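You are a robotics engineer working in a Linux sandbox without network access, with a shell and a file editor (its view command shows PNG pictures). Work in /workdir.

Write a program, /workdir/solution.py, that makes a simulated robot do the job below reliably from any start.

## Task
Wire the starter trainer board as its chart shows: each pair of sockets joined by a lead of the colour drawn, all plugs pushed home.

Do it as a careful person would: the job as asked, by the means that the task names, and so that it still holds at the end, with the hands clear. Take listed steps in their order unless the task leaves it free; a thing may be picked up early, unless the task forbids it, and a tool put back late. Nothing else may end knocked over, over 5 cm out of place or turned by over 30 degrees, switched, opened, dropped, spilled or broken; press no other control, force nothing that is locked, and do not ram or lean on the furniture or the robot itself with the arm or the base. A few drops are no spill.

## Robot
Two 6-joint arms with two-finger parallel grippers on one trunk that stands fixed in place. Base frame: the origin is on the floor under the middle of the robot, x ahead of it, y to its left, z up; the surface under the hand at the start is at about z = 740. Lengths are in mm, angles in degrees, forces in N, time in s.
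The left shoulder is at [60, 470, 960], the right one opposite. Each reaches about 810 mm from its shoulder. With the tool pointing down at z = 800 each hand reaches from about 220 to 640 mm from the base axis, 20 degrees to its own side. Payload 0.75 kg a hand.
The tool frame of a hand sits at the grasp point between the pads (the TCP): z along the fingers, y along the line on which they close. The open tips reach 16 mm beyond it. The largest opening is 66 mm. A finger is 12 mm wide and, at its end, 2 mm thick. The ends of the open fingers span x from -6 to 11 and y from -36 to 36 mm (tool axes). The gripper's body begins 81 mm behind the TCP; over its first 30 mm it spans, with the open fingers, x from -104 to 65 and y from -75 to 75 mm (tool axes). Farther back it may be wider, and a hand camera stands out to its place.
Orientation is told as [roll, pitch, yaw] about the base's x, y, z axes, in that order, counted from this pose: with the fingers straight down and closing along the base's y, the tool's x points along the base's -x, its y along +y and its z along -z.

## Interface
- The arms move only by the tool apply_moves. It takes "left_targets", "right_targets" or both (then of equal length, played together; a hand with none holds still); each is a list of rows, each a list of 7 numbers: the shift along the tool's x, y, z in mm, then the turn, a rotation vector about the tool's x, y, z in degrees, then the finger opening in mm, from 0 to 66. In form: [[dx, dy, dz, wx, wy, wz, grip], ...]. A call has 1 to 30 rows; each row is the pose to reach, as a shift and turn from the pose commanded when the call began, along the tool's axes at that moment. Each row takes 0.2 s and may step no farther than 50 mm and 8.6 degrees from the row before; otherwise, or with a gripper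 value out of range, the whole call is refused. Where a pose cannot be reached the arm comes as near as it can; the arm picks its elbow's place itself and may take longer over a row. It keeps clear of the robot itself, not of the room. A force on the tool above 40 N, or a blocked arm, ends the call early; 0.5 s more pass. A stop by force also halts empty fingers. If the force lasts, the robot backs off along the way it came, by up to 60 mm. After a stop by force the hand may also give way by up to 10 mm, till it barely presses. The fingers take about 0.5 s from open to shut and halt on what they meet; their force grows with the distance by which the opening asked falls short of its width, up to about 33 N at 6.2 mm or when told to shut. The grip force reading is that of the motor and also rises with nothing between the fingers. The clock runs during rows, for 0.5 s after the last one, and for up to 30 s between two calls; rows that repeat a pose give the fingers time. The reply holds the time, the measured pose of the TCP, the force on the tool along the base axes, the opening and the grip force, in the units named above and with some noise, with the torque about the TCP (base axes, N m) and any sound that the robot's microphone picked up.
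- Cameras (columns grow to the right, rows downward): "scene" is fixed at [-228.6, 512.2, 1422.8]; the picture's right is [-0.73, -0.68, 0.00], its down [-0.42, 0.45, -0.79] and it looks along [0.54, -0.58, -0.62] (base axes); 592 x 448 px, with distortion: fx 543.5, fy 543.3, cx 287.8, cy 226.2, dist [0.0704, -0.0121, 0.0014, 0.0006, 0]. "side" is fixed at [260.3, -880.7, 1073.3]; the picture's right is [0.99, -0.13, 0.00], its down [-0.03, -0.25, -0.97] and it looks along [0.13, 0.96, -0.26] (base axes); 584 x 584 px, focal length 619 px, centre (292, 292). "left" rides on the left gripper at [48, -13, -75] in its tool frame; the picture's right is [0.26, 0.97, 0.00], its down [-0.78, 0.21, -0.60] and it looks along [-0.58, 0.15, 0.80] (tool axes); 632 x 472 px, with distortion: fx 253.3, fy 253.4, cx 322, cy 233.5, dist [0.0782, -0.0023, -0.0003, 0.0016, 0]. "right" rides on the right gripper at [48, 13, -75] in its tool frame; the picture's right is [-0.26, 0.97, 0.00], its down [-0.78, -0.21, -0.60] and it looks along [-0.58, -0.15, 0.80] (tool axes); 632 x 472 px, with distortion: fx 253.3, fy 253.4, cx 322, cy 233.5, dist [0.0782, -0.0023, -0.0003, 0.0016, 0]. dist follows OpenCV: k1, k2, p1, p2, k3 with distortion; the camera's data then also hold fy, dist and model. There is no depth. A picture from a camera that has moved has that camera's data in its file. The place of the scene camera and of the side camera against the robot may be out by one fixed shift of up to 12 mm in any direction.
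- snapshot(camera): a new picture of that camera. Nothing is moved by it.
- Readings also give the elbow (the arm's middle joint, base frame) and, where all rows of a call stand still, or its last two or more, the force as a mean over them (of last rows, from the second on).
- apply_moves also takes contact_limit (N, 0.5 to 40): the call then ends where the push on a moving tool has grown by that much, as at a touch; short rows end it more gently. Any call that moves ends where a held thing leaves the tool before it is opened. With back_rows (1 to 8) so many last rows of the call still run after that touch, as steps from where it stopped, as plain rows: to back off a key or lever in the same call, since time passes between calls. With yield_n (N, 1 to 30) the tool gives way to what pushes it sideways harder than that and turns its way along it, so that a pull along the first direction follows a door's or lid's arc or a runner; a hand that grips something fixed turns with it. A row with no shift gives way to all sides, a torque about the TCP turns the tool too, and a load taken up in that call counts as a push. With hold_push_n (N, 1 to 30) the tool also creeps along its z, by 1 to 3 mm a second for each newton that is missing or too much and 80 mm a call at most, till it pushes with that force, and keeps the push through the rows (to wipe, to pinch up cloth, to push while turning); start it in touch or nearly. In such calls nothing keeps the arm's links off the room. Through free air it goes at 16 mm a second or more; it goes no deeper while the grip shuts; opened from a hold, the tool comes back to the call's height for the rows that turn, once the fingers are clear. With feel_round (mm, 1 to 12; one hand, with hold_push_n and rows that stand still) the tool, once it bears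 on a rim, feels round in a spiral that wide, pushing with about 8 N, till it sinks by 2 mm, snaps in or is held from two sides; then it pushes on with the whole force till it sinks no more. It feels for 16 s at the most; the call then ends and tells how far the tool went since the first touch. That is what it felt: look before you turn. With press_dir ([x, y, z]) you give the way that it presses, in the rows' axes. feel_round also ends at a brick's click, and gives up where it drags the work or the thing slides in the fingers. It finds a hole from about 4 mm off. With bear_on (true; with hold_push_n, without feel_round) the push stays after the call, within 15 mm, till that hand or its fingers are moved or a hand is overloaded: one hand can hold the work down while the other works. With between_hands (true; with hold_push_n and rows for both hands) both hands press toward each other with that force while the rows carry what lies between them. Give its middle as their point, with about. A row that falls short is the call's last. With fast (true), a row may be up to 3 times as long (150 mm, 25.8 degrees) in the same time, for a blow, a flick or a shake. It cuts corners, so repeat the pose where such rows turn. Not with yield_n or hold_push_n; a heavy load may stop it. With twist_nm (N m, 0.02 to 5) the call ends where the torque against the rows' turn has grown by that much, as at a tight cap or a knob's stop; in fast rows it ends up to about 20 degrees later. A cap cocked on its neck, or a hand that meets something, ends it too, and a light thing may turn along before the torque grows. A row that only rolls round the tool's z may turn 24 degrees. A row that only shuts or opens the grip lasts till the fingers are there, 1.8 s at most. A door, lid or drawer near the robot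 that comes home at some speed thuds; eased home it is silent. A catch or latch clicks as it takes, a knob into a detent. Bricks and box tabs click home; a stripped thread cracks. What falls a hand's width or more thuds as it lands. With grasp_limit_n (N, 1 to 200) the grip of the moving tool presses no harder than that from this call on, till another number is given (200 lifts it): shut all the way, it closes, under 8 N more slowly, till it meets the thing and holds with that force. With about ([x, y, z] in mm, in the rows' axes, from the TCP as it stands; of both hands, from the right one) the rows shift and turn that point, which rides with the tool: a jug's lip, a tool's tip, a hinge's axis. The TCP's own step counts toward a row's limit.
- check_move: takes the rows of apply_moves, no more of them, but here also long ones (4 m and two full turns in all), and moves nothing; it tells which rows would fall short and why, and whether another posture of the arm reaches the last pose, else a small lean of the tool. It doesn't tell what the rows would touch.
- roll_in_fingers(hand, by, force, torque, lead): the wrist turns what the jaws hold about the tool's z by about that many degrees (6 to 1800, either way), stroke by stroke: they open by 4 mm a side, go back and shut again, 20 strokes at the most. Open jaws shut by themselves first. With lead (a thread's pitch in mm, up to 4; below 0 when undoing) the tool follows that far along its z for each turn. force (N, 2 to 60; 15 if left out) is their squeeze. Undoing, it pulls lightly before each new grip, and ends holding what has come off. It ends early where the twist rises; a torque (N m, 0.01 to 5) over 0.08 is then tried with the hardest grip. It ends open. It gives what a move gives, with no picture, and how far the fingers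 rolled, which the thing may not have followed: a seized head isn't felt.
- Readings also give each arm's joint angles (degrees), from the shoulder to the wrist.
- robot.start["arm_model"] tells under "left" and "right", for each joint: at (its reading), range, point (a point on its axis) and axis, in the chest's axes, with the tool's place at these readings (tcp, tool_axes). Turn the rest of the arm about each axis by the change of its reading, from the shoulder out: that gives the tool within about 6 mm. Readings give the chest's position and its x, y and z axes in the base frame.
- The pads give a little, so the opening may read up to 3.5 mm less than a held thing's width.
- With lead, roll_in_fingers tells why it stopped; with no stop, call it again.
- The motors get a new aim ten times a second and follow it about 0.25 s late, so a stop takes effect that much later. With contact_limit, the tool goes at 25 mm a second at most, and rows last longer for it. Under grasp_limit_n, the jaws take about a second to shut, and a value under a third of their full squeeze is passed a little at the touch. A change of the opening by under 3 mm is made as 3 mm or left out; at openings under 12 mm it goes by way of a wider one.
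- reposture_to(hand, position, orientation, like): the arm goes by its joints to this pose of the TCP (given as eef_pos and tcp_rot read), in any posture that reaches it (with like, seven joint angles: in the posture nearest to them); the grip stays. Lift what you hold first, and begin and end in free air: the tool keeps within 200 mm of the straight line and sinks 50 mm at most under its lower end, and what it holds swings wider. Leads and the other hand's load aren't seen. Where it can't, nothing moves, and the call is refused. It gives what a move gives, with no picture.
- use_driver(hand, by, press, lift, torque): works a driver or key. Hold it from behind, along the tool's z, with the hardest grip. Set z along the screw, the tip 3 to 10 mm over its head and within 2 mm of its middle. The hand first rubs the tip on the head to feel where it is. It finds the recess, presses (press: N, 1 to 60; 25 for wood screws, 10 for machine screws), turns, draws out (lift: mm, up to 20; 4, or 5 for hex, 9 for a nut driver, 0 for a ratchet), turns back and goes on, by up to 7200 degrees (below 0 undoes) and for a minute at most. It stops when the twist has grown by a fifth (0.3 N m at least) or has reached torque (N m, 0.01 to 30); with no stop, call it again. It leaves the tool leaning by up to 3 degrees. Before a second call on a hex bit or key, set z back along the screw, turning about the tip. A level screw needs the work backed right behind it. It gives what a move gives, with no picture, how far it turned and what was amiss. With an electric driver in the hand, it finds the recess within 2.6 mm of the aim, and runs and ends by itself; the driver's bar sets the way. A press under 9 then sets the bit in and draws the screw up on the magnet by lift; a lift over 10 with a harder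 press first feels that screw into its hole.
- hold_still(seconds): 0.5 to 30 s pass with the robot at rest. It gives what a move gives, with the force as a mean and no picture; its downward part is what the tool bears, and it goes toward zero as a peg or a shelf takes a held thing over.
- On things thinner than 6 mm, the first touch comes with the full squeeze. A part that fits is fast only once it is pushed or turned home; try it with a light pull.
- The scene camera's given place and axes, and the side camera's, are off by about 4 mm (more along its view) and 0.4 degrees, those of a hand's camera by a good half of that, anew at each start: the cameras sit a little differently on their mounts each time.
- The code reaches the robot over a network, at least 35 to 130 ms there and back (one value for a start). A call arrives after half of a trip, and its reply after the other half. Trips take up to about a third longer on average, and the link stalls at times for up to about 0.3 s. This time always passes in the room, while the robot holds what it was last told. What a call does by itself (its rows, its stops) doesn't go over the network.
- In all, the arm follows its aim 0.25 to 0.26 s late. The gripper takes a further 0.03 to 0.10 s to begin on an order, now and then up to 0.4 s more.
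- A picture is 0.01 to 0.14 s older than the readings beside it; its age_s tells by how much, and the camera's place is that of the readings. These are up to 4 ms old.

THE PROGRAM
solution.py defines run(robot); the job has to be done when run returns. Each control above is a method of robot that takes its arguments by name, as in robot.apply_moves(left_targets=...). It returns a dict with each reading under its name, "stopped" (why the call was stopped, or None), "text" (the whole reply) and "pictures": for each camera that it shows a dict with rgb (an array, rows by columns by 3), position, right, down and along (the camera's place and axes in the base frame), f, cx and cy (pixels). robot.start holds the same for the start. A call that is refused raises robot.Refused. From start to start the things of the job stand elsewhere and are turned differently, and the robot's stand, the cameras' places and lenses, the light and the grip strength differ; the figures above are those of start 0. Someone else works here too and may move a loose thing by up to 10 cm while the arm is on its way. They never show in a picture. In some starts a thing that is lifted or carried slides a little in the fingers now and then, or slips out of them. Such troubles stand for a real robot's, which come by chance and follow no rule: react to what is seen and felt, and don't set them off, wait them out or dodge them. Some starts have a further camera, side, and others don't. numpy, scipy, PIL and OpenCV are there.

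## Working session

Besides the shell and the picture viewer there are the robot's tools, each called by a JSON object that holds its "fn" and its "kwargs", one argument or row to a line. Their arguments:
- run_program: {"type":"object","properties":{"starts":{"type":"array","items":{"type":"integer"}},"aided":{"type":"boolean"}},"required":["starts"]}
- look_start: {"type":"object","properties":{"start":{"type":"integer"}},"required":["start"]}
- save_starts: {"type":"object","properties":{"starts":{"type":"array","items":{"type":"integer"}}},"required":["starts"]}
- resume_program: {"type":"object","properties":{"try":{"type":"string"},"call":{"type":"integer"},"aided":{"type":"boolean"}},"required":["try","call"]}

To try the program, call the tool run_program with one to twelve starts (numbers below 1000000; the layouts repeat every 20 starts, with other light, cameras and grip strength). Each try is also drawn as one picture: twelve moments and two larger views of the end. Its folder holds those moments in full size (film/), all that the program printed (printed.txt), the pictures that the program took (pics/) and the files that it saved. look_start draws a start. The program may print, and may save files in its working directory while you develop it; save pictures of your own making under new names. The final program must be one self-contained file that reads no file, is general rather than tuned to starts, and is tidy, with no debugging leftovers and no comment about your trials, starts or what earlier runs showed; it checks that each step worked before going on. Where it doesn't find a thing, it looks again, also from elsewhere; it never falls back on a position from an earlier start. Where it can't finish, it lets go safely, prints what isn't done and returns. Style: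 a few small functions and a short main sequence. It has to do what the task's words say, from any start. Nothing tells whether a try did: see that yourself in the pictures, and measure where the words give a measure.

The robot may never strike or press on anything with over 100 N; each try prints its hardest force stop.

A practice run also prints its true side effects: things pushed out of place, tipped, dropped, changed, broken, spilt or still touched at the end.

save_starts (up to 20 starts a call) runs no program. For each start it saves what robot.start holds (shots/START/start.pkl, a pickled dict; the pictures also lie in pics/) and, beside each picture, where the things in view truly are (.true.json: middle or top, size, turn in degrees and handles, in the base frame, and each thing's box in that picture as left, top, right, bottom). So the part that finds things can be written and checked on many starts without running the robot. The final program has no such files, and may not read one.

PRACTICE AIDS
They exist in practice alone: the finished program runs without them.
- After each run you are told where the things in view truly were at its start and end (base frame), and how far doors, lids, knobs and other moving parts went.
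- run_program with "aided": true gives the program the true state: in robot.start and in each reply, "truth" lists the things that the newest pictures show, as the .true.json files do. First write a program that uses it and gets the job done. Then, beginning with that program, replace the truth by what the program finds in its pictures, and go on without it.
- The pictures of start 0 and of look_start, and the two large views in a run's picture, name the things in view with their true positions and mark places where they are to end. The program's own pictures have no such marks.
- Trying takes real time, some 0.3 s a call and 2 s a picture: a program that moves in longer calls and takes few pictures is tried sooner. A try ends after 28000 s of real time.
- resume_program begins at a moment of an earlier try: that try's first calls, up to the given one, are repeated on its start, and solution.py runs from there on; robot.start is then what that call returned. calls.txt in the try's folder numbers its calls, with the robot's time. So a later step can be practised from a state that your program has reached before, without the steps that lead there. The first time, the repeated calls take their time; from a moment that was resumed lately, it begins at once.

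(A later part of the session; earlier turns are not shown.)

View /workdir/v/a.png

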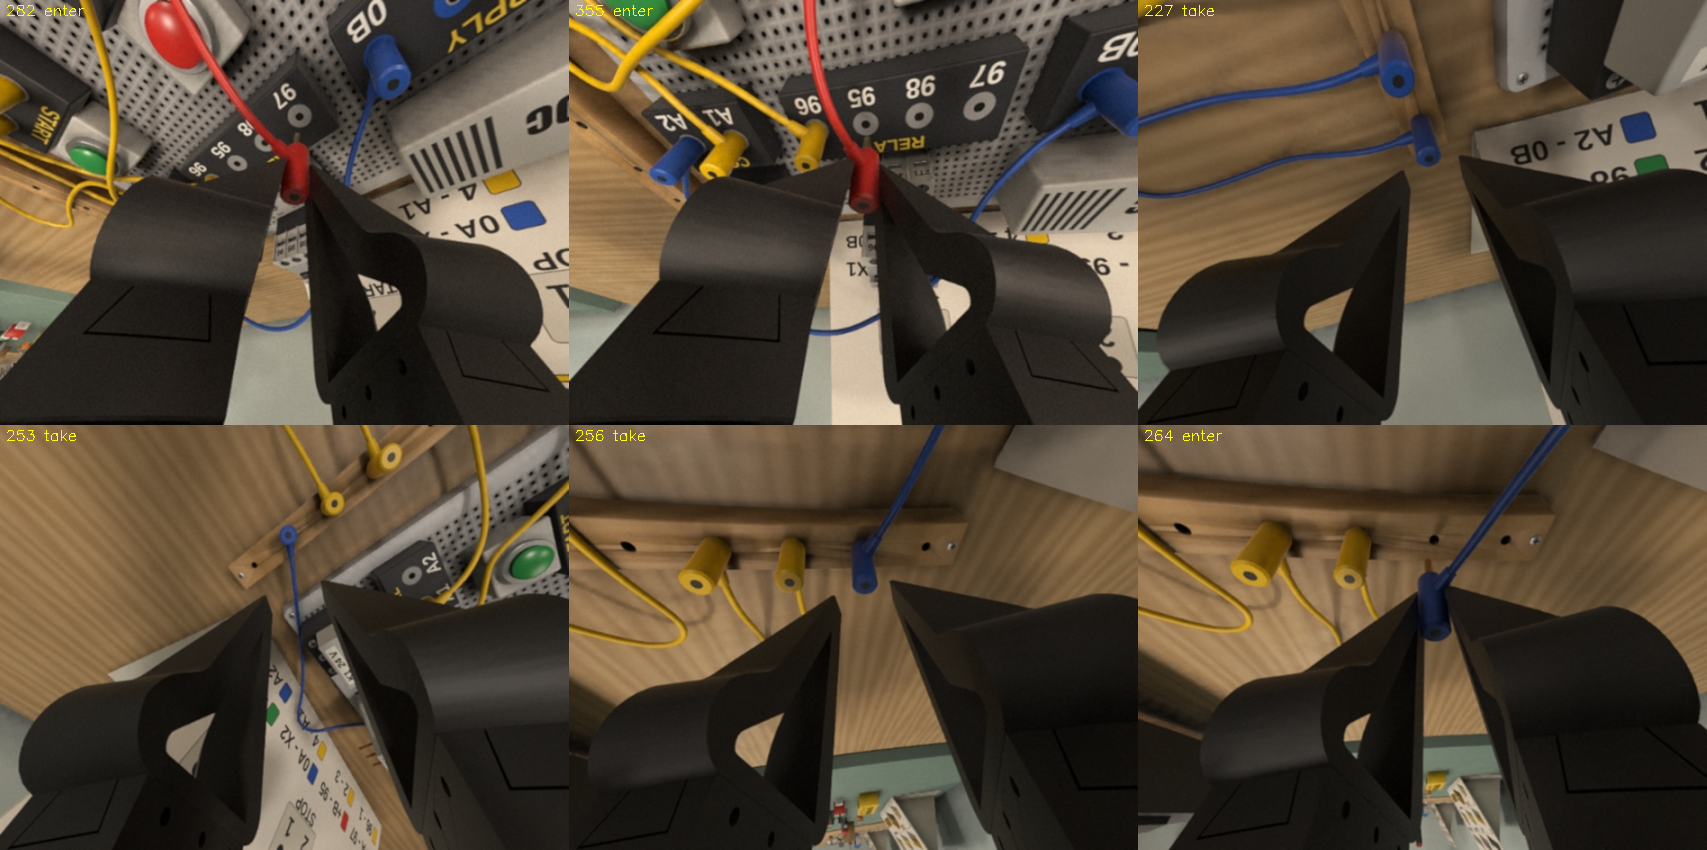

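```bash
cd /workdir && ls && wc -l src/*.py && cat src/a_geom.py src/b_arm.py
```

```text
__pycache__
build.sh
cal_t.py
chart_t.py
clean.py
ease.py
final.py
glare_t.py
helds.pkl
helds.py
hops.py
lib.py
lifts.py
mock.py
mock2.py
mont.py
old
pics
plan_t.py
pushes.sh
rack_t.py
rackhole_t.py
relocate.py
replay.py
rod.py
runs
shots
show.py
solution.py
src
start0
stats.py
t_fit.py
tipy.py
v
  142 src/a_geom.py
  218 src/b_arm.py
  219 src/c_vision.py
  134 src/d_job.py
   59 src/dev.py
  223 src/e_steps.py
   14 src/x1.py
   49 src/x2.py
   65 src/x3.py
   18 src/x4.py
   25 src/x5.py
   25 src/x6.py
 1191 total
"""Wires the starter trainer board as its chart shows. Lengths are in mm, angles in degrees."""
import copy
from contextlib import suppress
from dataclasses import dataclass, replace
from functools import lru_cache
from itertools import combinations, islice

import cv2
import numpy as np
from scipy import ndimage
from scipy.optimize import least_squares
from scipy.spatial import cKDTree
from scipy.spatial.transform import Rotation

UP = np.array([0., 0., 1.])

# The board's sockets in the order in which they are best filled: x and y from its middle, and the
# azimuth in which a cord leaves them clear of their neighbours and of the board's tall parts.
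SOCKETS = {'1': (-52, -15, -120), '96': (52, -66, -135), '4': (-52, -125, -105), 'A1': (52, -116, -160),
           '0B': (52, 64, -25), 'A2': (52, -144, -20), '3': (-52, -95, -125), '2': (-52, 15, -60),
           '97': (52, 18, 185), '+A': (52, 148, 130), '95': (52, -38, 200), '+B': (52, 120, 225),
           'X2': (-52, 125, 70), '0A': (52, 92, 120), 'X1': (-52, 95, 30), '98': (52, -10, 60)}
NAMES = list(SOCKETS)
LAYOUT, CORD_WAYS = np.array(list(SOCKETS.values())) * [1., 1, 0], np.array(list(SOCKETS.values()))[:, 2]
SOCKET_Z, RACKED_TOP_Z, CARRY_Z = 778., 792., 885.
RADIUS, HOLE, BOOT_AT, BODY, PIN = 6., 2.2, 21., 30., 16.    # of a plug; the boot is counted from its top
LEAN, TWIST = 15, 12    # of the hand that holds a plug
NIB = UP * 16    # the fingertips in the tool's frame
COLOURS = {'red': (160, 39, 34), 'yellow': (185, 152, 22), 'green': (42, 92, 54), 'blue': (50, 76, 145)}
HUE_CARE = {'red': 1.5, 'yellow': 2, 'green': .8, 'blue': .8}    # red and yellow are near to wood


class Trouble(Exception):
    """A step did not work."""


# ---------------------------------------------------------------- geometry

def turn(degrees):
    return cv2.Rodrigues(np.radians(np.asarray(degrees, float)))[0]


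def turn_of(R):
    return Rotation.from_matrix(R).as_rotvec(degrees=True)


def length(v):
    return np.linalg.norm(v, axis=-1)


def unit(v):
    return v / np.maximum(length(v), 1e-9)[..., None]


def heading(azimuth):
    a = np.radians(azimuth)
    return np.stack([np.cos(a), np.sin(a), 0 * a], -1)


def azimuth_of(v):
    return np.degrees(np.arctan2(v[1], v[0]))


def angle_between(a, b):
    return np.degrees(np.arccos(np.clip(np.sum(unit(a) * unit(b), -1), -1, 1)))


def swing(a, b):
    """The least rotation that takes direction a to direction b."""
    return turn(unit(np.cross(a, b)) * angle_between(a, b))


def nearest_rotation(columns):
    U, _, V = np.linalg.svd(np.array(columns, float).T)
    return U @ V


def between(start, end, most_shift, most_turn):
    """Poses in even steps after start, up to end."""
    (p0, R0), (p1, R1) = start, end
    w = turn_of(R1 @ R0.T)
    n = int(max(length(p1 - p0) / most_shift, length(w) / most_turn)) + 1
    return [(p0 + (p1 - p0) * k / n, turn(w * k / n) @ R0) for k in range(1, n + 1)]


def hand_axes(azimuth, lean):
    """Tool axes with the camera toward the azimuth and the hand leaning over to that side."""
    return turn([0, 0, azimuth - 180]) @ turn([0, 180 - lean, 0])


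def route(start, end):
    """Poses between two stances (place, azimuth, lean), with the wrist turning through the azimuths between."""
    steps = np.linspace(0, 1, int(abs(end[1] - start[1]) / 60) + 2)[1:]
    stances = [[a + (b - a) * t for a, b in zip(start, end)] for t in steps]
    return [(p, hand_axes(azimuth, lean)) for p, azimuth, lean in stances]


def overhead(p, z=CARRY_Z):
    return np.r_[p[:2], z]


class View:
    """A picture with its camera."""

    def __init__(self, picture):
        self.rgb, self.white = picture['rgb'], np.ones(3)
        self.pos = np.array(picture['position'], float)
        self.R = nearest_rotation([picture['right'], picture['down'], picture['along']])
        f = picture['f']
        self.K = np.array([[f, 0, picture['cx']], [0, picture.get('fy', f), picture['cy']], [0, 0, 1.]])
        self.dist = np.array(picture.get('dist', np.zeros(5)), float)

    def placed(self, pos, R):
        view = copy.copy(self)
        view.pos, view.R = pos, R
        return view

    def pixels(self, points):
        q = (np.asarray(points, float) - self.pos) @ self.R
        depth = np.maximum(q[..., 2], 1.)
        x, y = np.clip(q[..., 0] / depth, -3, 3), np.clip(q[..., 1] / depth, -3, 3)
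        r = x * x + y * y
        k1, k2, p1, p2, k3 = self.dist
        gain = 1 + r * (k1 + r * (k2 + r * k3))
        x, y = x * gain + 2 * p1 * x * y + p2 * (r + 2 * x * x), y * gain + p1 * (r + 2 * y * y) + 2 * p2 * x * y
        return np.stack([self.K[0, 0] * x + self.K[0, 2], self.K[1, 1] * y + self.K[1, 2]], -1)

    def sees(self, points, margin=8):
        uv, size = self.pixels(points), np.array(self.rgb.shape[1::-1])
        return np.all((uv > margin) & (uv < size - margin), -1) & ((points - self.pos) @ self.R[:, 2] > 20)

    def sample(self, image, points):
        uv = self.pixels(points)
        return ndimage.map_coordinates(image, [uv[..., 1], uv[..., 0]], order=1)

    def plan(self, centre, half, scale):
        """The picture laid out on the level square about centre, with scale pixels to the mm."""
        steps = np.arange(-round(half * scale), round(half * scale) + 1) / scale
        X, Y = np.meshgrid(steps, steps, indexing='ij')
        uv = self.pixels(centre + np.stack([X, Y, 0 * X], -1)).astype(np.float32)
        return cv2.remap(self.rgb, uv[..., 0], uv[..., 1], cv2.INTER_LINEAR)


# ---------------------------------------------------------------- the arms

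class Arm:
    """One arm, driven in true coordinates: it allows for its joints' offsets, sag and friction."""

    JOINTS = [0, 1, 3, 4, 5, 6]
    STIFFNESS = np.array([1.2, 4, 4, 1, 1.5, 1])    # N m a degree
    DROOP = np.array([0, -.22, .12, 0, -.1, 0])    # degrees for each 100 mm of reach
    NUDGED = np.array([.5, 0, 0, 1, 1, 0])
    ERROR_SPREAD = np.r_[1, 1, 1, 3, 3, 4, 2, 2, 2, .25, .25, .25, 6, 6, 4]

    def __init__(self, robot, side):
        self.robot, self.side = robot, side
        self.sign = s = 1 if side == 'left' else -1
        model, chest = robot.start['arm_model'][side], np.array(robot.start['chest position'])
        self.q0 = np.array(model['at'])[self.JOINTS]
        self.points = np.array(model['point'])[self.JOINTS] + chest
        self.axes = unit(np.array(model['axis'])[self.JOINTS])
        self.tcp0, self.R0 = np.array(model['tcp']) + chest, nearest_rotation(model['tool_axes'])
        self.mount_p = np.array([47.7, -12.63 * s, -74.75])
        self.mount_R = nearest_rotation([[.256 * s, .9667, 0], [-.776, .2055 * s, -.5963], [-.5765, .1527 * s, .8027]])
        self.errors = np.zeros(15)    # joint offsets, shift and turn of the camera's mount, shift of the shoulder
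        self.lag = np.array([[-.16, -1.4, -.35, -.35, -.45, -.3], [.16, .65, .5, .35, .35, .3]])
        self.grip, self.white, self.snapped = 66., None, False
        self.bias = self.tool_under(View(robot.start['pictures'][side]))[0] - robot.start[side + '_eef_pos']
        self.aim = self.read_pose(robot.start)
        self.note(robot.start)

    def chain(self, q):
        """Place, axes and Jacobian of the tool at these joint angles."""
        R, t, axes, points = np.eye(3), np.zeros(3), [], []
        for axis, point, angle in zip(self.axes, self.points, q - self.q0):
            axes.append(R @ axis)
            points.append(R @ point + t)
            R = R @ turn(axis * angle)
            t = points[-1] - R @ point
        p, axes = R @ self.tcp0 + t, np.array(axes)
        return p, R @ self.R0, np.vstack([np.radians(np.cross(axes, p - np.array(points))).T, axes.T])

    def true_chain(self, q):
        p, R, J = self.chain(q + self.errors[:6])
        return p + self.errors[12:], R, J

    @staticmethod
    def joints_for(pose, q, chain):
        for _ in range(30):
            p, R, J = chain(q)
            miss = np.r_[pose[0] - p, turn_of(pose[1] @ R.T)]
            if np.abs(miss).max() < .003:
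                break
            step = np.linalg.solve(J.T @ J + .002 * np.eye(6), J.T @ miss)
            q = q + step * min(1, 15 / np.abs(step).max())
        return q

    @property
    def pose(self):
        return self.true_chain(self.q)[:2]

    @property
    def holds(self):
        return self.grip == 0 and self.width > 8

    def read_pose(self, reply):
        R = Rotation.from_euler('xyz', reply[self.side + '_tcp_rot'], degrees=True).as_matrix()
        return reply[self.side + '_eef_pos'] + self.bias, R @ hand_axes(180, 0)

    def note(self, reply):
        self.reply, self.width = reply, reply[self.side + '_width']
        self.snapped = self.snapped or 'snap' in reply['text']
        rough = np.array(reply[self.side + '_joint angles'])[self.JOINTS]
        self.q = self.joints_for(self.read_pose(reply), rough, self.chain)

    def tool_under(self, view):
        """The tool's pose as read, from the place of its camera."""
        R = view.R @ self.mount_R.T
        return view.pos - R @ self.mount_p, R

    def camera(self, view):
        """The view with its camera where it truly was."""
        p, R, _ = self.true_chain(view.q)
        return view.placed(p + R @ (self.mount_p + self.errors[6:9]), R @ turn(self.errors[9:12]) @ self.mount_R)

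    def look(self):
        view = View(self.robot.snapshot(camera=self.side)['pictures'][self.side])
        self.white = view.white = white_of(view) if self.white is None else self.white
        view.q = self.q = self.joints_for(self.tool_under(view), self.q, self.chain)
        return self.camera(view)

    def rows(self, poses, grip):
        p0, R0 = self.aim
        rows = [[*(R0.T @ (p - p0)), *turn_of(R0.T @ R), grip] for p, R in poses]
        return {self.side + '_targets': np.array(rows, float).tolist()}

    def play(self, aims, **options):
        """Sends aims for the joints to the motors."""
        poses = [self.aim]
        for q in aims:
            poses += between(poses[-1], self.chain(q)[:2], 48, 8.4)
        for k in range(1, len(poses), 30):
            self.note(self.robot.apply_moves(**self.rows(poses[k:k + 30], self.grip), **options))
            self.aim, self.q_aim = poses[k:k + 30][-1], aims[-1]
            if self.reply['stopped'] or 'out of reach' in self.reply['text']:
                reason = self.reply['stopped'] or 'a pose is out of reach'
                self.resync()
                raise Trouble(reason)

    def path(self, q, poses, speed):
        """Joint angles in small steps from q through the poses."""
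        here, path = self.true_chain(q)[:2], [q]
        for pose in poses:
            for step in between(here, pose, speed, 6.5):
                path.append(self.joints_for(step, path[-1], self.true_chain))
                if length(self.true_chain(path[-1])[0] - step[0]) > 1:
                    raise Trouble('a pose is out of reach')
            here = pose
        return path[1:]

    def reaches(self, *poses):
        """Whether the arm can go through the poses, with its elbow well bent."""
        joints = [self.q]
        try:
            for pose in poses:
                joints.append(self.path(joints[-1], [pose], 60)[-1])
        except Trouble:
            return False
        rows = self.rows([self.chain(q)[:2] for q in joints[1:]], self.grip)
        return min(q[2] for q in joints[1:]) > 35 and 'fall short' not in self.robot.check_move(**rows)['text']

    def give(self, q, push=0):
        """How far the joints give under the arm's weight and a push downward."""
        levers = -np.degrees(self.true_chain(q)[2][2])
        return self.DROOP * (levers[1] - 450) / 100 + levers / 1000 * push / self.STIFFNESS

    def move(self, *poses, grip=None, speed=22, push=0):
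        """Goes through the poses, speed mm a row, each joint led by its friction; push is a force downward."""
        self.grip = self.grip if grip is None else grip
        start, here, way, aims = self.q, self.q, np.zeros(6), []
        for q in self.path(self.q, poses, speed):
            moves = np.abs(q - here) > .04
            way, here = np.where(moves, np.sign(q - here), way), np.where(moves, q, here)
            aims.append(q + self.give(q, push) + self.lag.mean(0) + way * (self.lag[1] - self.lag[0]) / 2)
        self.play(aims + aims[-1:])
        self.way = way * (way * (self.q - start) > .25)

    def learn_friction(self):
        """Notes by how much the joints stayed behind their aims, for either way of moving."""
        lag = self.q_aim - self.q - self.give(self.q)
        for j in np.nonzero(self.way)[0]:
            k = int(self.way[j] > 0)
            self.lag[k, j] += .3 * np.clip(lag[j] - self.lag[k, j], -.5, .5)

    def fly(self, *poses, **options):
        """A move that ends in free air."""
        self.move(*poses, **options)
        self.learn_friction()

    def settle(self, pose, within, point=np.zeros(3)):
        """Comes to the pose, then nudges the lighter joints until that point of the tool is over its place."""
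        self.fly(pose, speed=8)
        goal, aim = pose[0] + pose[1] @ point, self.q_aim
        for k in range(8):
            p, R, J = self.true_chain(self.q)
            miss = goal - p - R @ point
            if length(miss[:2]) < within:
                break
            levers = (J[:3] + np.radians(np.cross(J[3:].T, R @ point)).T)[:2] * self.NUDGED
            step = self.NUDGED * (np.linalg.pinv(levers) @ miss[:2])
            edge = self.q + self.give(self.q) + np.where(step > 0, self.lag[1], self.lag[0]) * .8
            ahead = np.where(step > 0, np.maximum(aim, edge), np.minimum(aim, edge))
            aim = np.where(np.abs(step) > .03, ahead + .8 * step, aim)
            self.play([aim] * 2)
        trace('settle', k, -miss)

    def resync(self):
        """After a stop the commanded pose is not known well; this sets it anew."""
        side, self.aim, self.q_aim = self.side, self.read_pose(self.reply), self.q
        with suppress(self.robot.Refused):
            self.note(self.robot.reposture_to(hand=side, position=self.reply[side + '_eef_pos'],
                                              orientation=self.reply[side + '_tcp_rot']))

    def set_grip(self, grip):
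        self.grip = grip
        self.play([self.q_aim] * 2)

    def rise(self, z, speed=10):
        p, R = self.pose
        self.move((np.r_[p[:2], max(z, p[2])], R), speed=speed)

    def unwound(self, azimuth):
        """The azimuth counted on from the arm's own side, as its wrist has to go."""
        return (azimuth - 120 * self.sign + 180) % 360 - 180 + 120 * self.sign

    @property
    def stance(self):
        """The hand's place, azimuth and lean."""
        p, R = self.pose
        return p, self.unwound(azimuth_of(np.cross(UP, R[:, 1]))), -np.degrees(np.arcsin(R[2, 0]))

    def go(self, p, azimuth, lean, *then, **options):
        self.fly(*route(self.stance, (p, azimuth, lean)), *then, **options)

    def look_from(self, p, azimuth, lean, **options):
        """A picture from a stance (mirrored for the right arm), or from as near to it as the arm comes."""
        with suppress(Trouble):
            self.go(np.array(p) * [1., self.sign, 1], azimuth * self.sign, lean, **options)
        return self.look()

    def let_go(self):
        """Eases off, opens and rises clear. A light push stays till the fingers are open, so no plug is drawn up."""
        self.move(self.pose, push=9 if self.holds else 0)
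        self.set_grip(max(self.grip, 20))
        self.rise(self.pose[0][2] + 30)
        self.rise(CARRY_Z, 22)

    def park(self):
        self.rise(CARRY_Z, 22)
        self.go(np.array([300., 330 * self.sign, 1000]), 150 * self.sign, 0)
```

```bash
cd /workdir && cat src/d_job.py src/e_steps.py
```

```text
# ---------------------------------------------------------------- the bench

SURVEY = [([330, 40, 990], 180, -15), ([300, 60, 920], 180, 15), ([340, 90, 910], 235, 0),
          ([300, 100, 930], 135, -5), ([290, 170, 900], 100, 15), ([380, 20, 880], 120, 15),
          ([350, 210, 900], 60, 15), ([420, 220, 960], 100, -15), ([300, 220, 960], 100, -15)]
READING = [([390, 0, 950], 180, 68), ([380, 80, 950], 180, 74), ([400, -60, 950], 180, 62), ([340, 0, 960], 180, 72)]
CHECKING = [([330, 40, 980], 180, -15), ([320, 120, 940], 130, -15), ([390, 110, 940], 100, -15),
            ([370, 40, 930], 130, 0), ([290, 30, 940], 160, -10)]


class Bench:
    """The two arms and what they have seen of the board."""

    def __init__(self, robot):
        self.arms = [Arm(robot, 'right'), Arm(robot, 'left')]
        self.busy = self.arms[1]
        self.board = None    # x, y and turn
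        self.sights = []    # (arm, view, sockets, their pixels)

    def beside_board(self, points):
        """Points given from the board's middle and along its edges, in the base frame."""
        return points @ turn(UP * self.board[2]).T + [*self.board[:2], 0]

    @property
    def sockets(self):
        return self.beside_board(LAYOUT + UP * SOCKET_Z)

    def use(self, arm):
        """Parks the other arm."""
        if self.busy is not arm:
            self.busy.park()
        self.busy = arm
        return arm

    def calibrate(self):
        """Finds the board's pose and the arms' errors that best explain where the sockets were seen."""
        def misses(x):
            self.board, self.arms[0].errors, self.arms[1].errors = x[:3], x[3:18], x[18:]
            sockets = self.sockets
            seen = [(arm.camera(view).pixels(sockets[i]) - uv).ravel() for arm, view, i, uv in self.sights]
            return np.concatenate(seen + [arm.errors / arm.ERROR_SPREAD / 4 for arm in self.arms])
        start = np.concatenate([self.board] + [arm.errors for arm in self.arms])
        fit = least_squares(misses, start, loss='soft_l1', f_scale=.5, max_nfev=12)
        misses(fit.x)
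        trace('cal', self.board, self.arms[0].errors, self.arms[1].errors, np.percentile(np.abs(fit.fun), [50, 90]))

    def find_board(self, view):
        """The sockets in the view, found by their pattern."""
        rings = find_rings(view, np.array([330, 0, SOCKET_Z]), 230, 2)
        i, j = match_layout(rings, LAYOUT)
        trace('match', len(rings), len(i))
        if len(i) < 9:
            return {}
        if self.board is None:
            gain, middle = np.polyfit(LAYOUT[i, :2] @ [1, 1j], rings[j, :2] @ [1, 1j], 1)
            self.board = np.array([middle.real, middle.imag, np.angle(gain, deg=True)])
        return dict(zip(i, rings[j]))

    def sight(self, arm, view):
        """Calibrates with the sockets in one more view."""
        known = sum(sight[0] is arm for sight in self.sights)
        seen = self.find_board(view) if known < 2 else {}
        if known and not seen:
            near = [i for i, socket in enumerate(self.sockets) if view.sees(socket) and length(socket - view.pos) < 330]
            seen = {i: ring for i in near for ring in find_rings(view, self.sockets[i], 6)[:1]}
        trace('sight', len(seen))
        if len(seen) >= 3:
            self.sights.append((arm, view, list(seen), view.pixels(list(seen.values()))))
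            self.calibrate()

    def survey(self, arm, shift):
        """Looks at the board and at the rack on the arm's side from several stances."""
        views = []
        for p, azimuth, lean in SURVEY:
            views.append(self.use(arm).look_from(p + shift, azimuth, lean, grip=66))
            self.sight(arm, views[-1])
        return views


def find_leads(bench, arm, views):
    """The leads in the rack on the arm's side of the board as (arm, near plug, far plug), from near to far."""
    X, Y = np.meshgrid(np.arange(-150., 180, 2), np.arange(180., 270, 2) * arm.sign)
    tops = bench.beside_board(np.stack([X, Y, RACKED_TOP_Z + 0 * X], -1))
    views, leads = [arm.camera(view) for view in views], []
    for colour in COLOURS:
        score = presence(views, colour, tops.reshape(-1, 3)).reshape(X.shape)
        found = tops[(score == ndimage.maximum_filter(score, 15)) & (score > .3)]
        trace(colour, found[:, :2].tolist())
        plugs = [Plug(colour, top, UP, heading(90 * arm.sign)) for top in sorted(found, key=lambda top: top[0])]
        leads += [(arm, near, far) for near, far in zip(plugs[::2], plugs[1::2]) if length(near.top - far.top) < 50]
    return leads


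def read_chart(bench):
    """The chart's wiring as (colour, socket, socket)."""
    joined = np.zeros((len(COLOURS), len(NAMES), len(NAMES)))
    for arm in bench.arms[::-1]:
        for stance in READING:
            joined = np.maximum(joined, trace_chart(bench.use(arm).look_from(*stance, grip=0)))
            pairs = chart_pairs(joined)
            if 2 * len(pairs) == len(NAMES):
                return pairs
    raise Trouble('the chart cannot be read')


def find_kit(bench):
    """Finds the board and the leads, calibrating the arms on the way."""
    for shift in np.array([[0, 0, 0], [25, 25, 0], [-15, 10, 25]]):
        views = {arm: bench.survey(arm, shift) for arm in bench.arms}
        if all(sum(sight[0] is arm for sight in bench.sights) >= 4 for arm in bench.arms):
            leads = [lead for arm in bench.arms for lead in find_leads(bench, arm, views[arm])]
            if 2 * len(leads) >= len(NAMES):
                return leads
    raise Trouble('the board or a lead is not found')


def plan(pairs, leads):
    """The plugs to move, in order, as (arm, plug, socket). A lead's ends are so chosen that its loop is not twisted."""
    moves = []
    for colour, *ends in pairs:
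        side, fitting = LAYOUT[ends, 1].mean(), [lead for lead in leads if lead[1].colour == colour]
        if not fitting:
            raise Trouble(f'a {colour} lead is missing')
        lead = min(fitting, key=lambda lead: (lead[0].sign * side < 0, lead[1].top[0]))
        leads = [other for other in leads if other is not lead]
        arm, *plugs = lead
        ways = heading(CORD_WAYS[ends])
        first, second = LAYOUT[ends] + 60 * ways
        if np.cross(ways.sum(0), first - second)[2] * arm.sign < 0:
            plugs.reverse()
        moves += [(arm, plug, end) for plug, end in zip(plugs, ends)]
    return moves


# ---------------------------------------------------------------- the steps

def grasps(arm, plug, socket, way):
    """Azimuths of the hand at the rack and at the socket that bring the cord round to that way, the easiest first."""
    boots = np.array([arm.unwound(azimuth_of(plug.boot)), arm.unwound(way)])
    offsets = np.array([-120, -90, -60, -45, 45, 60, 90, 120]) * arm.sign
    margin = np.array([-10, 0, -3])
    for offset in sorted(offsets, key=lambda o: np.abs(boots + o - 110 * arm.sign).max() + abs(abs(o) - 75) / 2):
        here, there = (overhead(plug.top), boots[0] + offset, LEAN), (overhead(socket), boots[1] + offset, LEAN)
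        pick = [(plug.top + margin, hand_axes(*here[1:])), (here[0], hand_axes(*here[1:]))]
        push = [(socket + UP * BODY + margin, hand_axes(there[1] + twist, LEAN)) for twist in (TWIST, -TWIST)]
        if arm.reaches(*route(arm.stance, here), *pick, *route(here, there), *push):
            trace('offset', offset * arm.sign)
            yield here[1], there[1]


def take(arm, plug, socket, way, attempt):
    """Grips the plug in its rack. Gives it as seen, and the hand's azimuths here and at the socket."""
    azimuth = (110 + 25 * attempt) * arm.sign
    arm.go(overhead(plug.top) - heading(azimuth) * 25, azimuth, -10, grip=24)
    view = arm.look()
    seen = locate(view, plug, plug.foot)
    seen.boot = find_boot(view, seen)
    choices = list(islice(grasps(arm, seen, socket, way), attempt + 1))
    if not choices:
        raise Trouble('no grasp is in reach')
    here, there = choices[attempt % len(choices)]
    R = hand_axes(here, LEAN)
    arm.go(overhead(seen.top), here, LEAN, (seen.top + seen.axis * 30, swing(UP, seen.axis) @ R))
    seen = locate(arm.look(), seen, plug.foot)
    arm.settle((seen.top, swing(UP, seen.axis) @ R), 1)
    arm.set_grip(0)
    trace('closed', arm.width, arm.pose[0] - seen.top)
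    if not arm.holds:
        raise Trouble('the fingers missed the plug')
    return seen, here, there


def in_fingers(arm, plug):
    """The plug just gripped, in the tool's frame."""
    held = plug.relative(*arm.pose)
    return replace(held, top=held.top * [1, 0, 1], axis=unit(held.axis * [1, 0, 1]))


def pull_out(arm, plug):
    """Draws the plug out and a little toward its cord, which frees a cord that is hooked round the rack."""
    p, R = arm.pose
    arm.move((p + plug.axis * (PIN + 2), R), (p + plug.axis * (PIN + 14) + plug.boot * 22, R), speed=7)
    trace('pulled', 0, arm.pose[0] - p, arm.reply[arm.side + '_force'])


def upright(held, R):
    """The tool axes nearest to R in which the held plug is upright."""
    return swing(R @ held.axis, UP) @ R


def sinks(arm, held, at, R, mouth):
    """Lowers the pin onto the mouth of a hole; whether it goes in under a light push and under a firmer one."""
    p, R_now = arm.pose
    arm.move((overhead(p, at[2] - 2), R_now), speed=4)
    arm.move((overhead(p, at[2] - 3), R_now), push=8)
    trace('hop', 0, 'ring', 0, 'pushed', held.moved(*arm.pose).tip - mouth)
    if held.moved(*arm.pose).tip[2] > mouth[2] - 3.5:
        return False
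    arm.move(*[(overhead(at, arm.pose[0][2] - 1.5), R)] * 2, push=12)
    trace('push', 't12', arm.pose[0] - at, arm.reply[arm.side + '_force'], arm.reply[arm.side + '_gripper_force'], arm.snapped)
    return held.moved(*arm.pose).tip[2] < mouth[2] - 6


def enter(arm, held, R, hole):
    """Sets the pin into the hole, looking before each try. Gives the tool's pose with the tip at the hole's mouth."""
    for nudge in [0, 0, *heading([180, 270, 90, 0, 225, 135, 315, 45]) * 1.5]:
        view = arm.look()
        if not arm.holds:
            raise Trouble('the plug slipped out')
        held = refit_held(arm, view, held)
        mouth = find_hole(view, hole)
        trace('ring', mouth - hole)
        R = upright(held, R)
        at = mouth + nudge - R @ held.tip
        arm.settle((at + UP * 4, R), .6, held.tip)
        arm.snapped = False
        if sinks(arm, held, at, R, mouth) or arm.snapped:
            return at, R
        arm.fly((at + UP * 12, R), speed=6)
    raise Trouble('the pin does not go in')


def set_in(arm, held, azimuth, hole):
    """Carries the held plug to the hole and sets its pin in. A second try goes higher, to free a caught cord."""
    R = upright(held, hand_axes(azimuth, LEAN))
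    hover = hole + UP * 15 - R @ held.tip
    for height in (CARRY_Z, CARRY_Z + 70):
        try:
            if arm.pose[0][2] < height - 20:
                arm.rise(height)
            arm.go(overhead(hole, height), azimuth, LEAN, (hover, R))
            if length(arm.pose[0] - hover) > 20:
                raise Trouble('the cord holds the hand back')
            return enter(arm, held, R, hole)
        except Trouble as trouble:
            trace('TROUBLE', 'set_in', trouble)
            if not arm.holds or height > CARRY_Z:
                raise


def push_home(arm, at, R, socket):
    """Pushes ever harder till the plug snaps in, then once more. Twisting keeps the pin from binding."""
    def shove(push):
        p, turns = overhead(at, arm.pose[0][2] - 1.5), [turn(UP * twist) for twist in (0, TWIST, -TWIST, 0)]
        with suppress(Trouble):
            arm.move(*[(socket + W @ (p - socket), W @ R) for W in turns], push=push)
        trace('push', 't%d' % push, arm.pose[0] - at, arm.reply[arm.side + '_force'], arm.reply[arm.side + '_gripper_force'], arm.snapped)
    for push in (16, 18, 20, 23, 26):
        if arm.snapped:
            break
        shove(push)
        if length((arm.pose[0] - at)[:2]) > 6 and not arm.snapped:
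            raise Trouble('the pin slid off the socket')
    if arm.snapped:
        shove(push)
    return arm.snapped


def press_top(arm, plug, azimuth):
    """Presses with shut fingertips on a plug that stands in its socket, till it snaps in, then once more."""
    def shove(push):
        arm.move((overhead(at, arm.pose[0][2] - 1.5), R), push=push)
        trace('press', push, arm.pose[0] - at, arm.reply[arm.side + '_force'], arm.snapped)
    R = hand_axes(azimuth, 0)
    arm.go(overhead(plug.top), azimuth, 0, (plug.top + UP * 22 - R @ NIB, R), grip=0)
    at = locate(arm.look(), plug, plug.foot).top - R @ NIB
    arm.settle((at + UP * 9, R), .8, NIB)
    arm.move((at + UP * 2, R), speed=4)
    arm.snapped = False
    for push in (6, 6, 12, 16, 20, 24, 28, 31):
        shove(push)
        if arm.snapped:
            return shove(np.clip(push, 20, 24))
        if arm.pose[0][2] < at[2] - 14:
            raise Trouble('the fingertips slid off the plug')


def press_home(bench, plug):
    """Has the nearer arm press a plug home that the fingers could not push in."""
    arm = bench.use(bench.arms[int(plug.top[1] > 0)])
    arm.snapped = False
    for azimuth in (130, 100, 70):
        with suppress(Trouble):
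            press_top(arm, plug, azimuth * arm.sign)
        arm.rise(CARRY_Z)
        if arm.snapped:
            return
    raise Trouble('the plug does not snap home')


def put_back(arm, held, azimuth, hole):
    """Sets the held plug all the way into its hole in the rack."""
    at, R = set_in(arm, held, azimuth, hole)
    arm.move((at - UP * PIN, R), speed=3, push=8)
    trace('put back', arm.pose[0] - at, arm.reply[arm.side + '_force'])


def connect(bench, arm, plug, end):
    """Brings the plug from its rack into the socket. If that fails it goes back, to be taken another way."""
    socket, way = bench.sockets[end], CORD_WAYS[end] + bench.board[2]
    for attempt in range(4):
        held = None
        try:
            seen, here, there = take(bench.use(arm), plug, socket, way, attempt)
            held = in_fingers(arm, seen)
            pull_out(arm, seen)
            at, R = set_in(arm, held, there, socket)
            snapped = push_home(arm, at, R, socket)
            break
        except Trouble as trouble:
            trace('TROUBLE', 'connect', trouble)
            if held and arm.holds:
                put_back(arm, held, here, seen.foot)
            arm.let_go()
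    else:
        raise Trouble('the plug cannot be brought to its socket')
    trace('SNAP' if snapped else 'NO SNAP')
    arm.let_go()
    if not snapped:
        press_home(bench, replace(plug, top=socket + UP * (BODY + 2)))


def unseen(bench, moves):
    """The sockets in which no plug of the right colour is seen to stand."""
    views = [bench.use(arm).look_from(*stance, grip=0) for arm in bench.arms[::-1] for stance in CHECKING]
    tops = bench.sockets + UP * BODY
    trace('check', [round(presence(views, plug.colour, tops[[end]])[0], 2) for _, plug, end in moves])
    return [end for _, plug, end in moves if presence(views, plug.colour, tops[[end]]) < .2]


def wire(bench):
    """Finds the kit, reads the chart, brings each plug home and looks the board over."""
    leads = find_kit(bench)
    moves = plan(read_chart(bench), leads)
    for arm, plug, end in moves:
        trace('====', NAMES[end], arm.side, plug.colour)
        try:
            connect(bench, arm, plug, end)
        except Trouble as trouble:
            print(f'Not done: the {plug.colour} plug for socket {NAMES[end]}; {trouble}.')
            bench.busy.let_go()
    for end in unseen(bench, moves):
        print(f'Not done: no plug is seen in socket {NAMES[end]}.')


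def run(robot):
    bench = Bench(robot)
    try:
        wire(bench)
        bench.busy.park()
    except (Trouble, robot.Refused) as trouble:
        print(f'Not done: {trouble}.')
        with suppress(Trouble, robot.Refused):
            bench.busy.let_go()
            bench.busy.park()
```

```bash
cd /workdir && cat src/dev.py show.py build.sh && ls runs | tail -12 && grep -n "==== A2" -A40 runs/027_start530/trace.txt | head -80
```

```text
# ======== development only
import pickle, sys, time
np.set_printoptions(precision=2, suppress=True, linewidth=250)
LOG = []
class Spy:
    def __init__(self, robot):
        self.__dict__.update(robot=robot, n=0, t=0., start=robot.start, Refused=robot.Refused)
    def __getattr__(self, name):
        f = getattr(self.robot, name)
        def call(**k):
            r = f(**k)
            self.n += 1
            if r.get('truth') and name == 'snapshot':
                LOG.append(dict(kind='truth', n=self.n, things=r['truth']))
            self.t = r.get('time_s', self.t)
            extra = [l for l in r['text'].split('\n') if not l.startswith(('left_', 'right_', 'chest', 'time')) and "joints allow" not in l and "stops so far" not in l and not l.startswith('truth')]
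            if name not in ('snapshot', 'check_move') and extra and extra != ['heard: snap'] and name != 'reposture_to':
                trace('!!', name, str(extra)[:300])
            if name == 'check_move' and 'fall short' in r['text']:
                trace('check', r['text'][:160])
            return r
        return call
SPY, TRACE = None, open('trace.txt', 'w')
def trace(*a):
    print(f'[{SPY.n} {SPY.t:.0f}s]', *a, file=TRACE, flush=True)
    if a[0] in ('TROUBLE', 'NO SNAP'):
        print(SPY.n, str(a)[:90])
    LOG.append(dict(kind='trace', n=SPY.n, args=[x for x in a if isinstance(x, (str, float, int, np.ndarray))]))
_look, _play, _run = Arm.look, Arm.play, run
def look(self):
    v = _look(self)
    LOG.append(dict(kind='view', n=SPY.n, t=SPY.t, tag=sys._getframe(1 + (sys._getframe(1).f_code.co_name == 'look_from')).f_code.co_name, side=self.side, pose=self.pose, width=self.width,
                    view={k: getattr(v, k) for k in ('pos', 'R', 'K', 'dist', 'q')}, errors=self.errors.copy()))
    return v
def play(self, aims, **k):
    q0 = self.q
    try:
        _play(self, aims, **k)
    finally:
        LOG.append(dict(kind='move', n=SPY.n, side=self.side, aims=np.array(aims), q0=q0, q=self.q, pose=self.pose, force=self.reply[self.side + '_force'], width=self.width, tag=sys._getframe(2).f_code.co_name))
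Arm.look, Arm.play = look, play
_connect = connect
def connect(bench, arm, plug, end):
    try:
        _connect(bench, arm, plug, end)
    finally:
        if end % 2 and not bench.busy.holds:
            bench.busy.look_from([330, 40, 1000], 180, -15)
def run(robot):
    global SPY
    SPY = Spy(robot)
    t0 = time.time()
    try:
        _run(SPY)
    finally:
        import resource
        trace('real time', time.time() - t0, 'MB', resource.getrusage(resource.RUSAGE_SELF).ru_maxrss // 1024)
        pickle.dump(LOG, open('log.pkl', 'wb'))
import pickle,sys,glob,json,numpy as np,cv2
from mont import mont
import lib
from lib import *
np.set_printoptions(precision=2, suppress=True, linewidth=200)
def folder(r): return sorted(glob.glob(f'/workdir/runs/{r:03d}_*' if isinstance(r,int) else f'/workdir/runs/{r.split("_")[0].zfill(3)}_start{r.split("_")[1]}'))[0]
def load(r):
    d=folder(r); L=pickle.load(open(d+'/log.pkl','rb'))
    F=sorted((f for f in glob.glob(d+'/pics/*.png') if f.endswith(('left.png','right.png')) and int(f.split('/')[-1].split('_')[0])>0),key=lambda f:int(f.split('/')[-1].split('_')[0]))
    V=[e for e in L if e['kind']=='view']
    if len(F)!=len(V): print('pictures',len(F),'views',len(V))
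    for e,f in zip(V[::-1],F[::-1]): e['file']=f
    return L
def view_of(e):
    v=View.__new__(View); v.__dict__.update(e['view']); v.maps={}; v.white=np.ones(3)
    v.rgb=cv2.imread(e['file'])[:,:,::-1].copy(); return v
def views(L,tags=None): return [e for e in L if e['kind']=='view' and (tags is None or e['tag'] in tags)]
def sheet(V,path='v/a.png',cols=3,crop=None,k=1):
    ims=[]
    for e in V:
        i=view_of(e).rgb[:,:,::-1]
        if crop: i=i[crop[1]:crop[3],crop[0]:crop[2]]
        i=cv2.resize(i,None,fx=k,fy=k,interpolation=cv2.INTER_CUBIC if k>1 else cv2.INTER_AREA); cv2.putText(i,f"{e['n']} {e['tag']}",(5,15),0,.5,(0,255,255),1); ims.append(i)
    mont(ims,cols,path)
def pics(r,ns,path='v/a.png',cols=3,size=(632,472)):
    ims=[]
    for n in ns:
        for f in (sorted(glob.glob(f"{folder(r)}/pics/{n:03d}_*.png")) if isinstance(n,int) else sorted(glob.glob(f"{folder(r)}/pics/*_{n}.png"))):
            i=cv2.resize(cv2.imread(f),size,interpolation=cv2.INTER_AREA); cv2.putText(i,f.split('/')[-1][:-4],(5,15),0,.5,(0,255,255),1); ims.append(i)
    mont(ims,cols,path)

def at(L,ns): return [e for n in ns for e in L if e['kind']=='view' and e['n']==n]
def hand_crops(W,path='v/a.png',cols=8,k=2.3):
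    ims=[]
    for e in W:
        v=view_of(e); i=v.rgb[:,:,::-1]; x,y=v.pixels(e['pose'][0]).astype(int)
        i=cv2.resize(i[y-100:y+40,x-50:x+50],None,fx=k,fy=k,interpolation=cv2.INTER_CUBIC); cv2.putText(i,str(e['n']),(5,15),0,.5,(0,255,255),1); ims.append(i)
    mont(ims,cols,path)
def whites(L):
    return {s: white_of(view_of(next(e for e in L if e['kind']=='view' and e['side']==s))) for s in {e['side'] for e in L if e['kind']=='view'}}
def draw(v,plugs,centre,half=(50,70),k=3,colour=None,text=''):
    x,y=v.pixels(centre).astype(int); x0,y0=x-half[0],y-half[1]
    src=v.rgb[:,:,::-1] if colour is None else cv2.cvtColor((likeness(v,colour)*255).astype(np.uint8),cv2.COLOR_GRAY2BGR)
    im=cv2.warpAffine(np.ascontiguousarray(src),np.array([[k,0,-k*x0],[0,k,-k*y0]],float),(int(2*half[0]*k),int(2*half[1]*k)),flags=cv2.INTER_CUBIC)
    if colour is None: im=np.clip(im*1.4,0,255).astype(np.uint8)
    for p,c in zip(plugs,[(255,0,255),(0,255,0),(255,255,0)]*9):
        pts=np.vstack([q[0][0] for k,q in outline(p.top[None],p.axis[None],v.pos).items() if k!='glare'])
        side=unit(np.cross(p.axis,p.top-v.pos))
        pts=np.vstack([pts,p.tip]+[p.tip+p.axis*h+side*d for h in (3,7,11) for d in (-2,2)]+[p.top-p.axis*BOOT_AT+p.boot*r for r in (10,14,18)])
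        for u in (v.pixels(pts)-[x0,y0])*k: cv2.circle(im,tuple(int(a) for a in u),1,c,-1)
    cv2.putText(im,text,(3,13),0,.45,(0,255,255),1)
    return im
#!/bin/sh
cd /workdir; cat src/[a-z]_*.py src/dev.py "$@" > solution.py; cat src/[a-z]_*.py > lib.py; printf 'VERBOSE=[]\ndef trace(*a):\n    if VERBOSE: print(*a)\n' >> lib.py; python -m py_compile solution.py
025_start515
026_start515
027_start409
027_start515
027_start524
027_start525
027_start526
027_start527
027_start528
027_start529
027_start530
027_start531
172:[251 386s] ==== A2 right blue
173-[253 390s] locate [ 439.11 -214.8   791.95] [-0.06 -0.06  1.  ] foot [-1.15 -1.23  0.06] boot -90 score 0.85
174-[254 390s] offset -45
175-[256 396s] locate [ 438.58 -216.76  791.37] [-0.11 -0.07  0.99] foot [ 0.06 -2.88 -0.35] boot 63 score 0.65
176-[258 399s] settle 1 [-0.78 -0.2  -1.64]
177-[259 400s] closed 10.5 [ 0.78 -0.18 -1.06]
178-[260 402s] !! apply_moves ['stopped in row 5 (right hand): the force on the tool passed its limit at 40 N (the readings are from after the stop); the commanded pose is now the measured one']
179-[261 403s] TROUBLE connect stopped in row 5 (right hand): the force on the tool passed its limit at 40 N (the readings are from after the stop); the commanded pose is now the measured one
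180-[264 407s] held 10.3 [-0.68 -1.58 -1.91] tip [10.88 -0.64 42.61] [-1.31 -0.64 -0.59] score 0.50
181-[264 407s] ring [-0.92  0.35  0.  ]
182-[273 417s] settle 7 [ 0.49 -0.78 -6.79]
183-[275 419s] hop 0 ring 0 pushed [ 0.23 -0.82 -4.78]
184-[276 420s] push t12 [  0.03  -1.53 -15.5 ] [1.3, -2.1, 10.5] 32.8 False
185-[277 421s] put back [  0.07  -1.4  -15.76] [5.9, 6.2, 17.7]
186-[283 431s] locate [ 438.22 -215.52  792.  ] [-0.06 -0.04  1.  ] foot [-2.03 -2.57  0.08] boot -90 score 0.84
187-[284 431s] offset -45
188-[285 431s] offset -60
189-[287 437s] locate [ 438.6  -217.38  791.41] [-0.12 -0.09  0.99] foot [ 0.27 -2.95 -0.24] boot 63 score 0.65
190-[289 439s] settle 1 [ 0.15 -0.51 -4.99]
191-[290 441s] closed 10.7 [ 1.84 -0.31 -4.47]
192-[291 442s] !! apply_moves ['stopped in row 4 (right hand): the force on the tool passed its limit at 40 N (the readings are from after the stop); the commanded pose is now the measured one']
193-[292 443s] TROUBLE connect stopped in row 4 (right hand): the force on the tool passed its limit at 40 N (the readings are from after the stop); the commanded pose is now the measured one
194-[295 448s] held 10.3 [-0.33 -1.41 -5.25] tip [10.81 -0.6  39.38] [-1.24 -0.6  -0.23] score 0.48
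195-[295 448s] ring [-0.78  0.56  0.  ]
196-[300 453s] settle 4 [-0.54 -0.1  -3.16]
197-[302 455s] hop 0 ring 0 pushed [ 0.51 -1.79 -7.73]
198-[303 456s] push t12 [  0.02  -1.88 -15.82] [11.8, 8.0, 12.0] 33.1 False
199-[304 457s] put back [  0.36  -1.63 -16.01] [-2.9, -2.7, 16.3]
200-[310 466s] locate [ 443.97 -208.81  791.84] [0.   0.11 0.99] foot [ 1.91 -0.34  0.01] boot -90 score 0.32
201-[311 466s] check right hand would fall short: row 9, 10, 11 (row 9: joint 6 at its end (1 is at the shoulder); short by 2.0 mm and 24.0 degrees; another posture of the arm reach
202-[312 466s] check right hand would fall short: row 9, 10, 11 (row 9: joint 6 at its end (1 is at the shoulder); short by 2.0 mm and 11.0 degrees; another posture of the arm reach
203-[313 466s] offset -90
204-[314 466s] check right hand would fall short: row 3, 4, 5, 6 (row 3: joint 6 at its end (1 is at the shoulder); short by 2.0 mm and 8.0 degrees; another posture of the arm reach
205-[315 466s] offset -120
206-[316 466s] check right hand would fall short: row 5, 6 (row 5: joint 6 at its end (1 is at the shoulder); short by 6.0 mm and 20.0 degrees; another posture of the arm reaches th
207-[317 466s] check right hand would fall short: row 7 (row 7: joint 6 at its end (1 is at the shoulder); short by 1.0 mm and 3.0 degrees; another posture of the arm reaches the la
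208-[318 466s] offset 120
209-[319 473s] !! apply_moves ['right hand out of reach, approached as far as the arm can: row 27 (row 27: joint 6 at its end (1 is at the shoulder); short by 3.0 mm and 4.0 degrees)']
210-[320 474s] TROUBLE connect a pose is out of reach
211-[325 479s] !! apply_moves ['right hand out of reach, approached as far as the arm can: row 1 (row 1: joint 6 at its end (1 is at the shoulder); short by 2.0 mm and 6.0 degrees)']
212-[326 480s] TROUBLE connect a pose is out of reach
```

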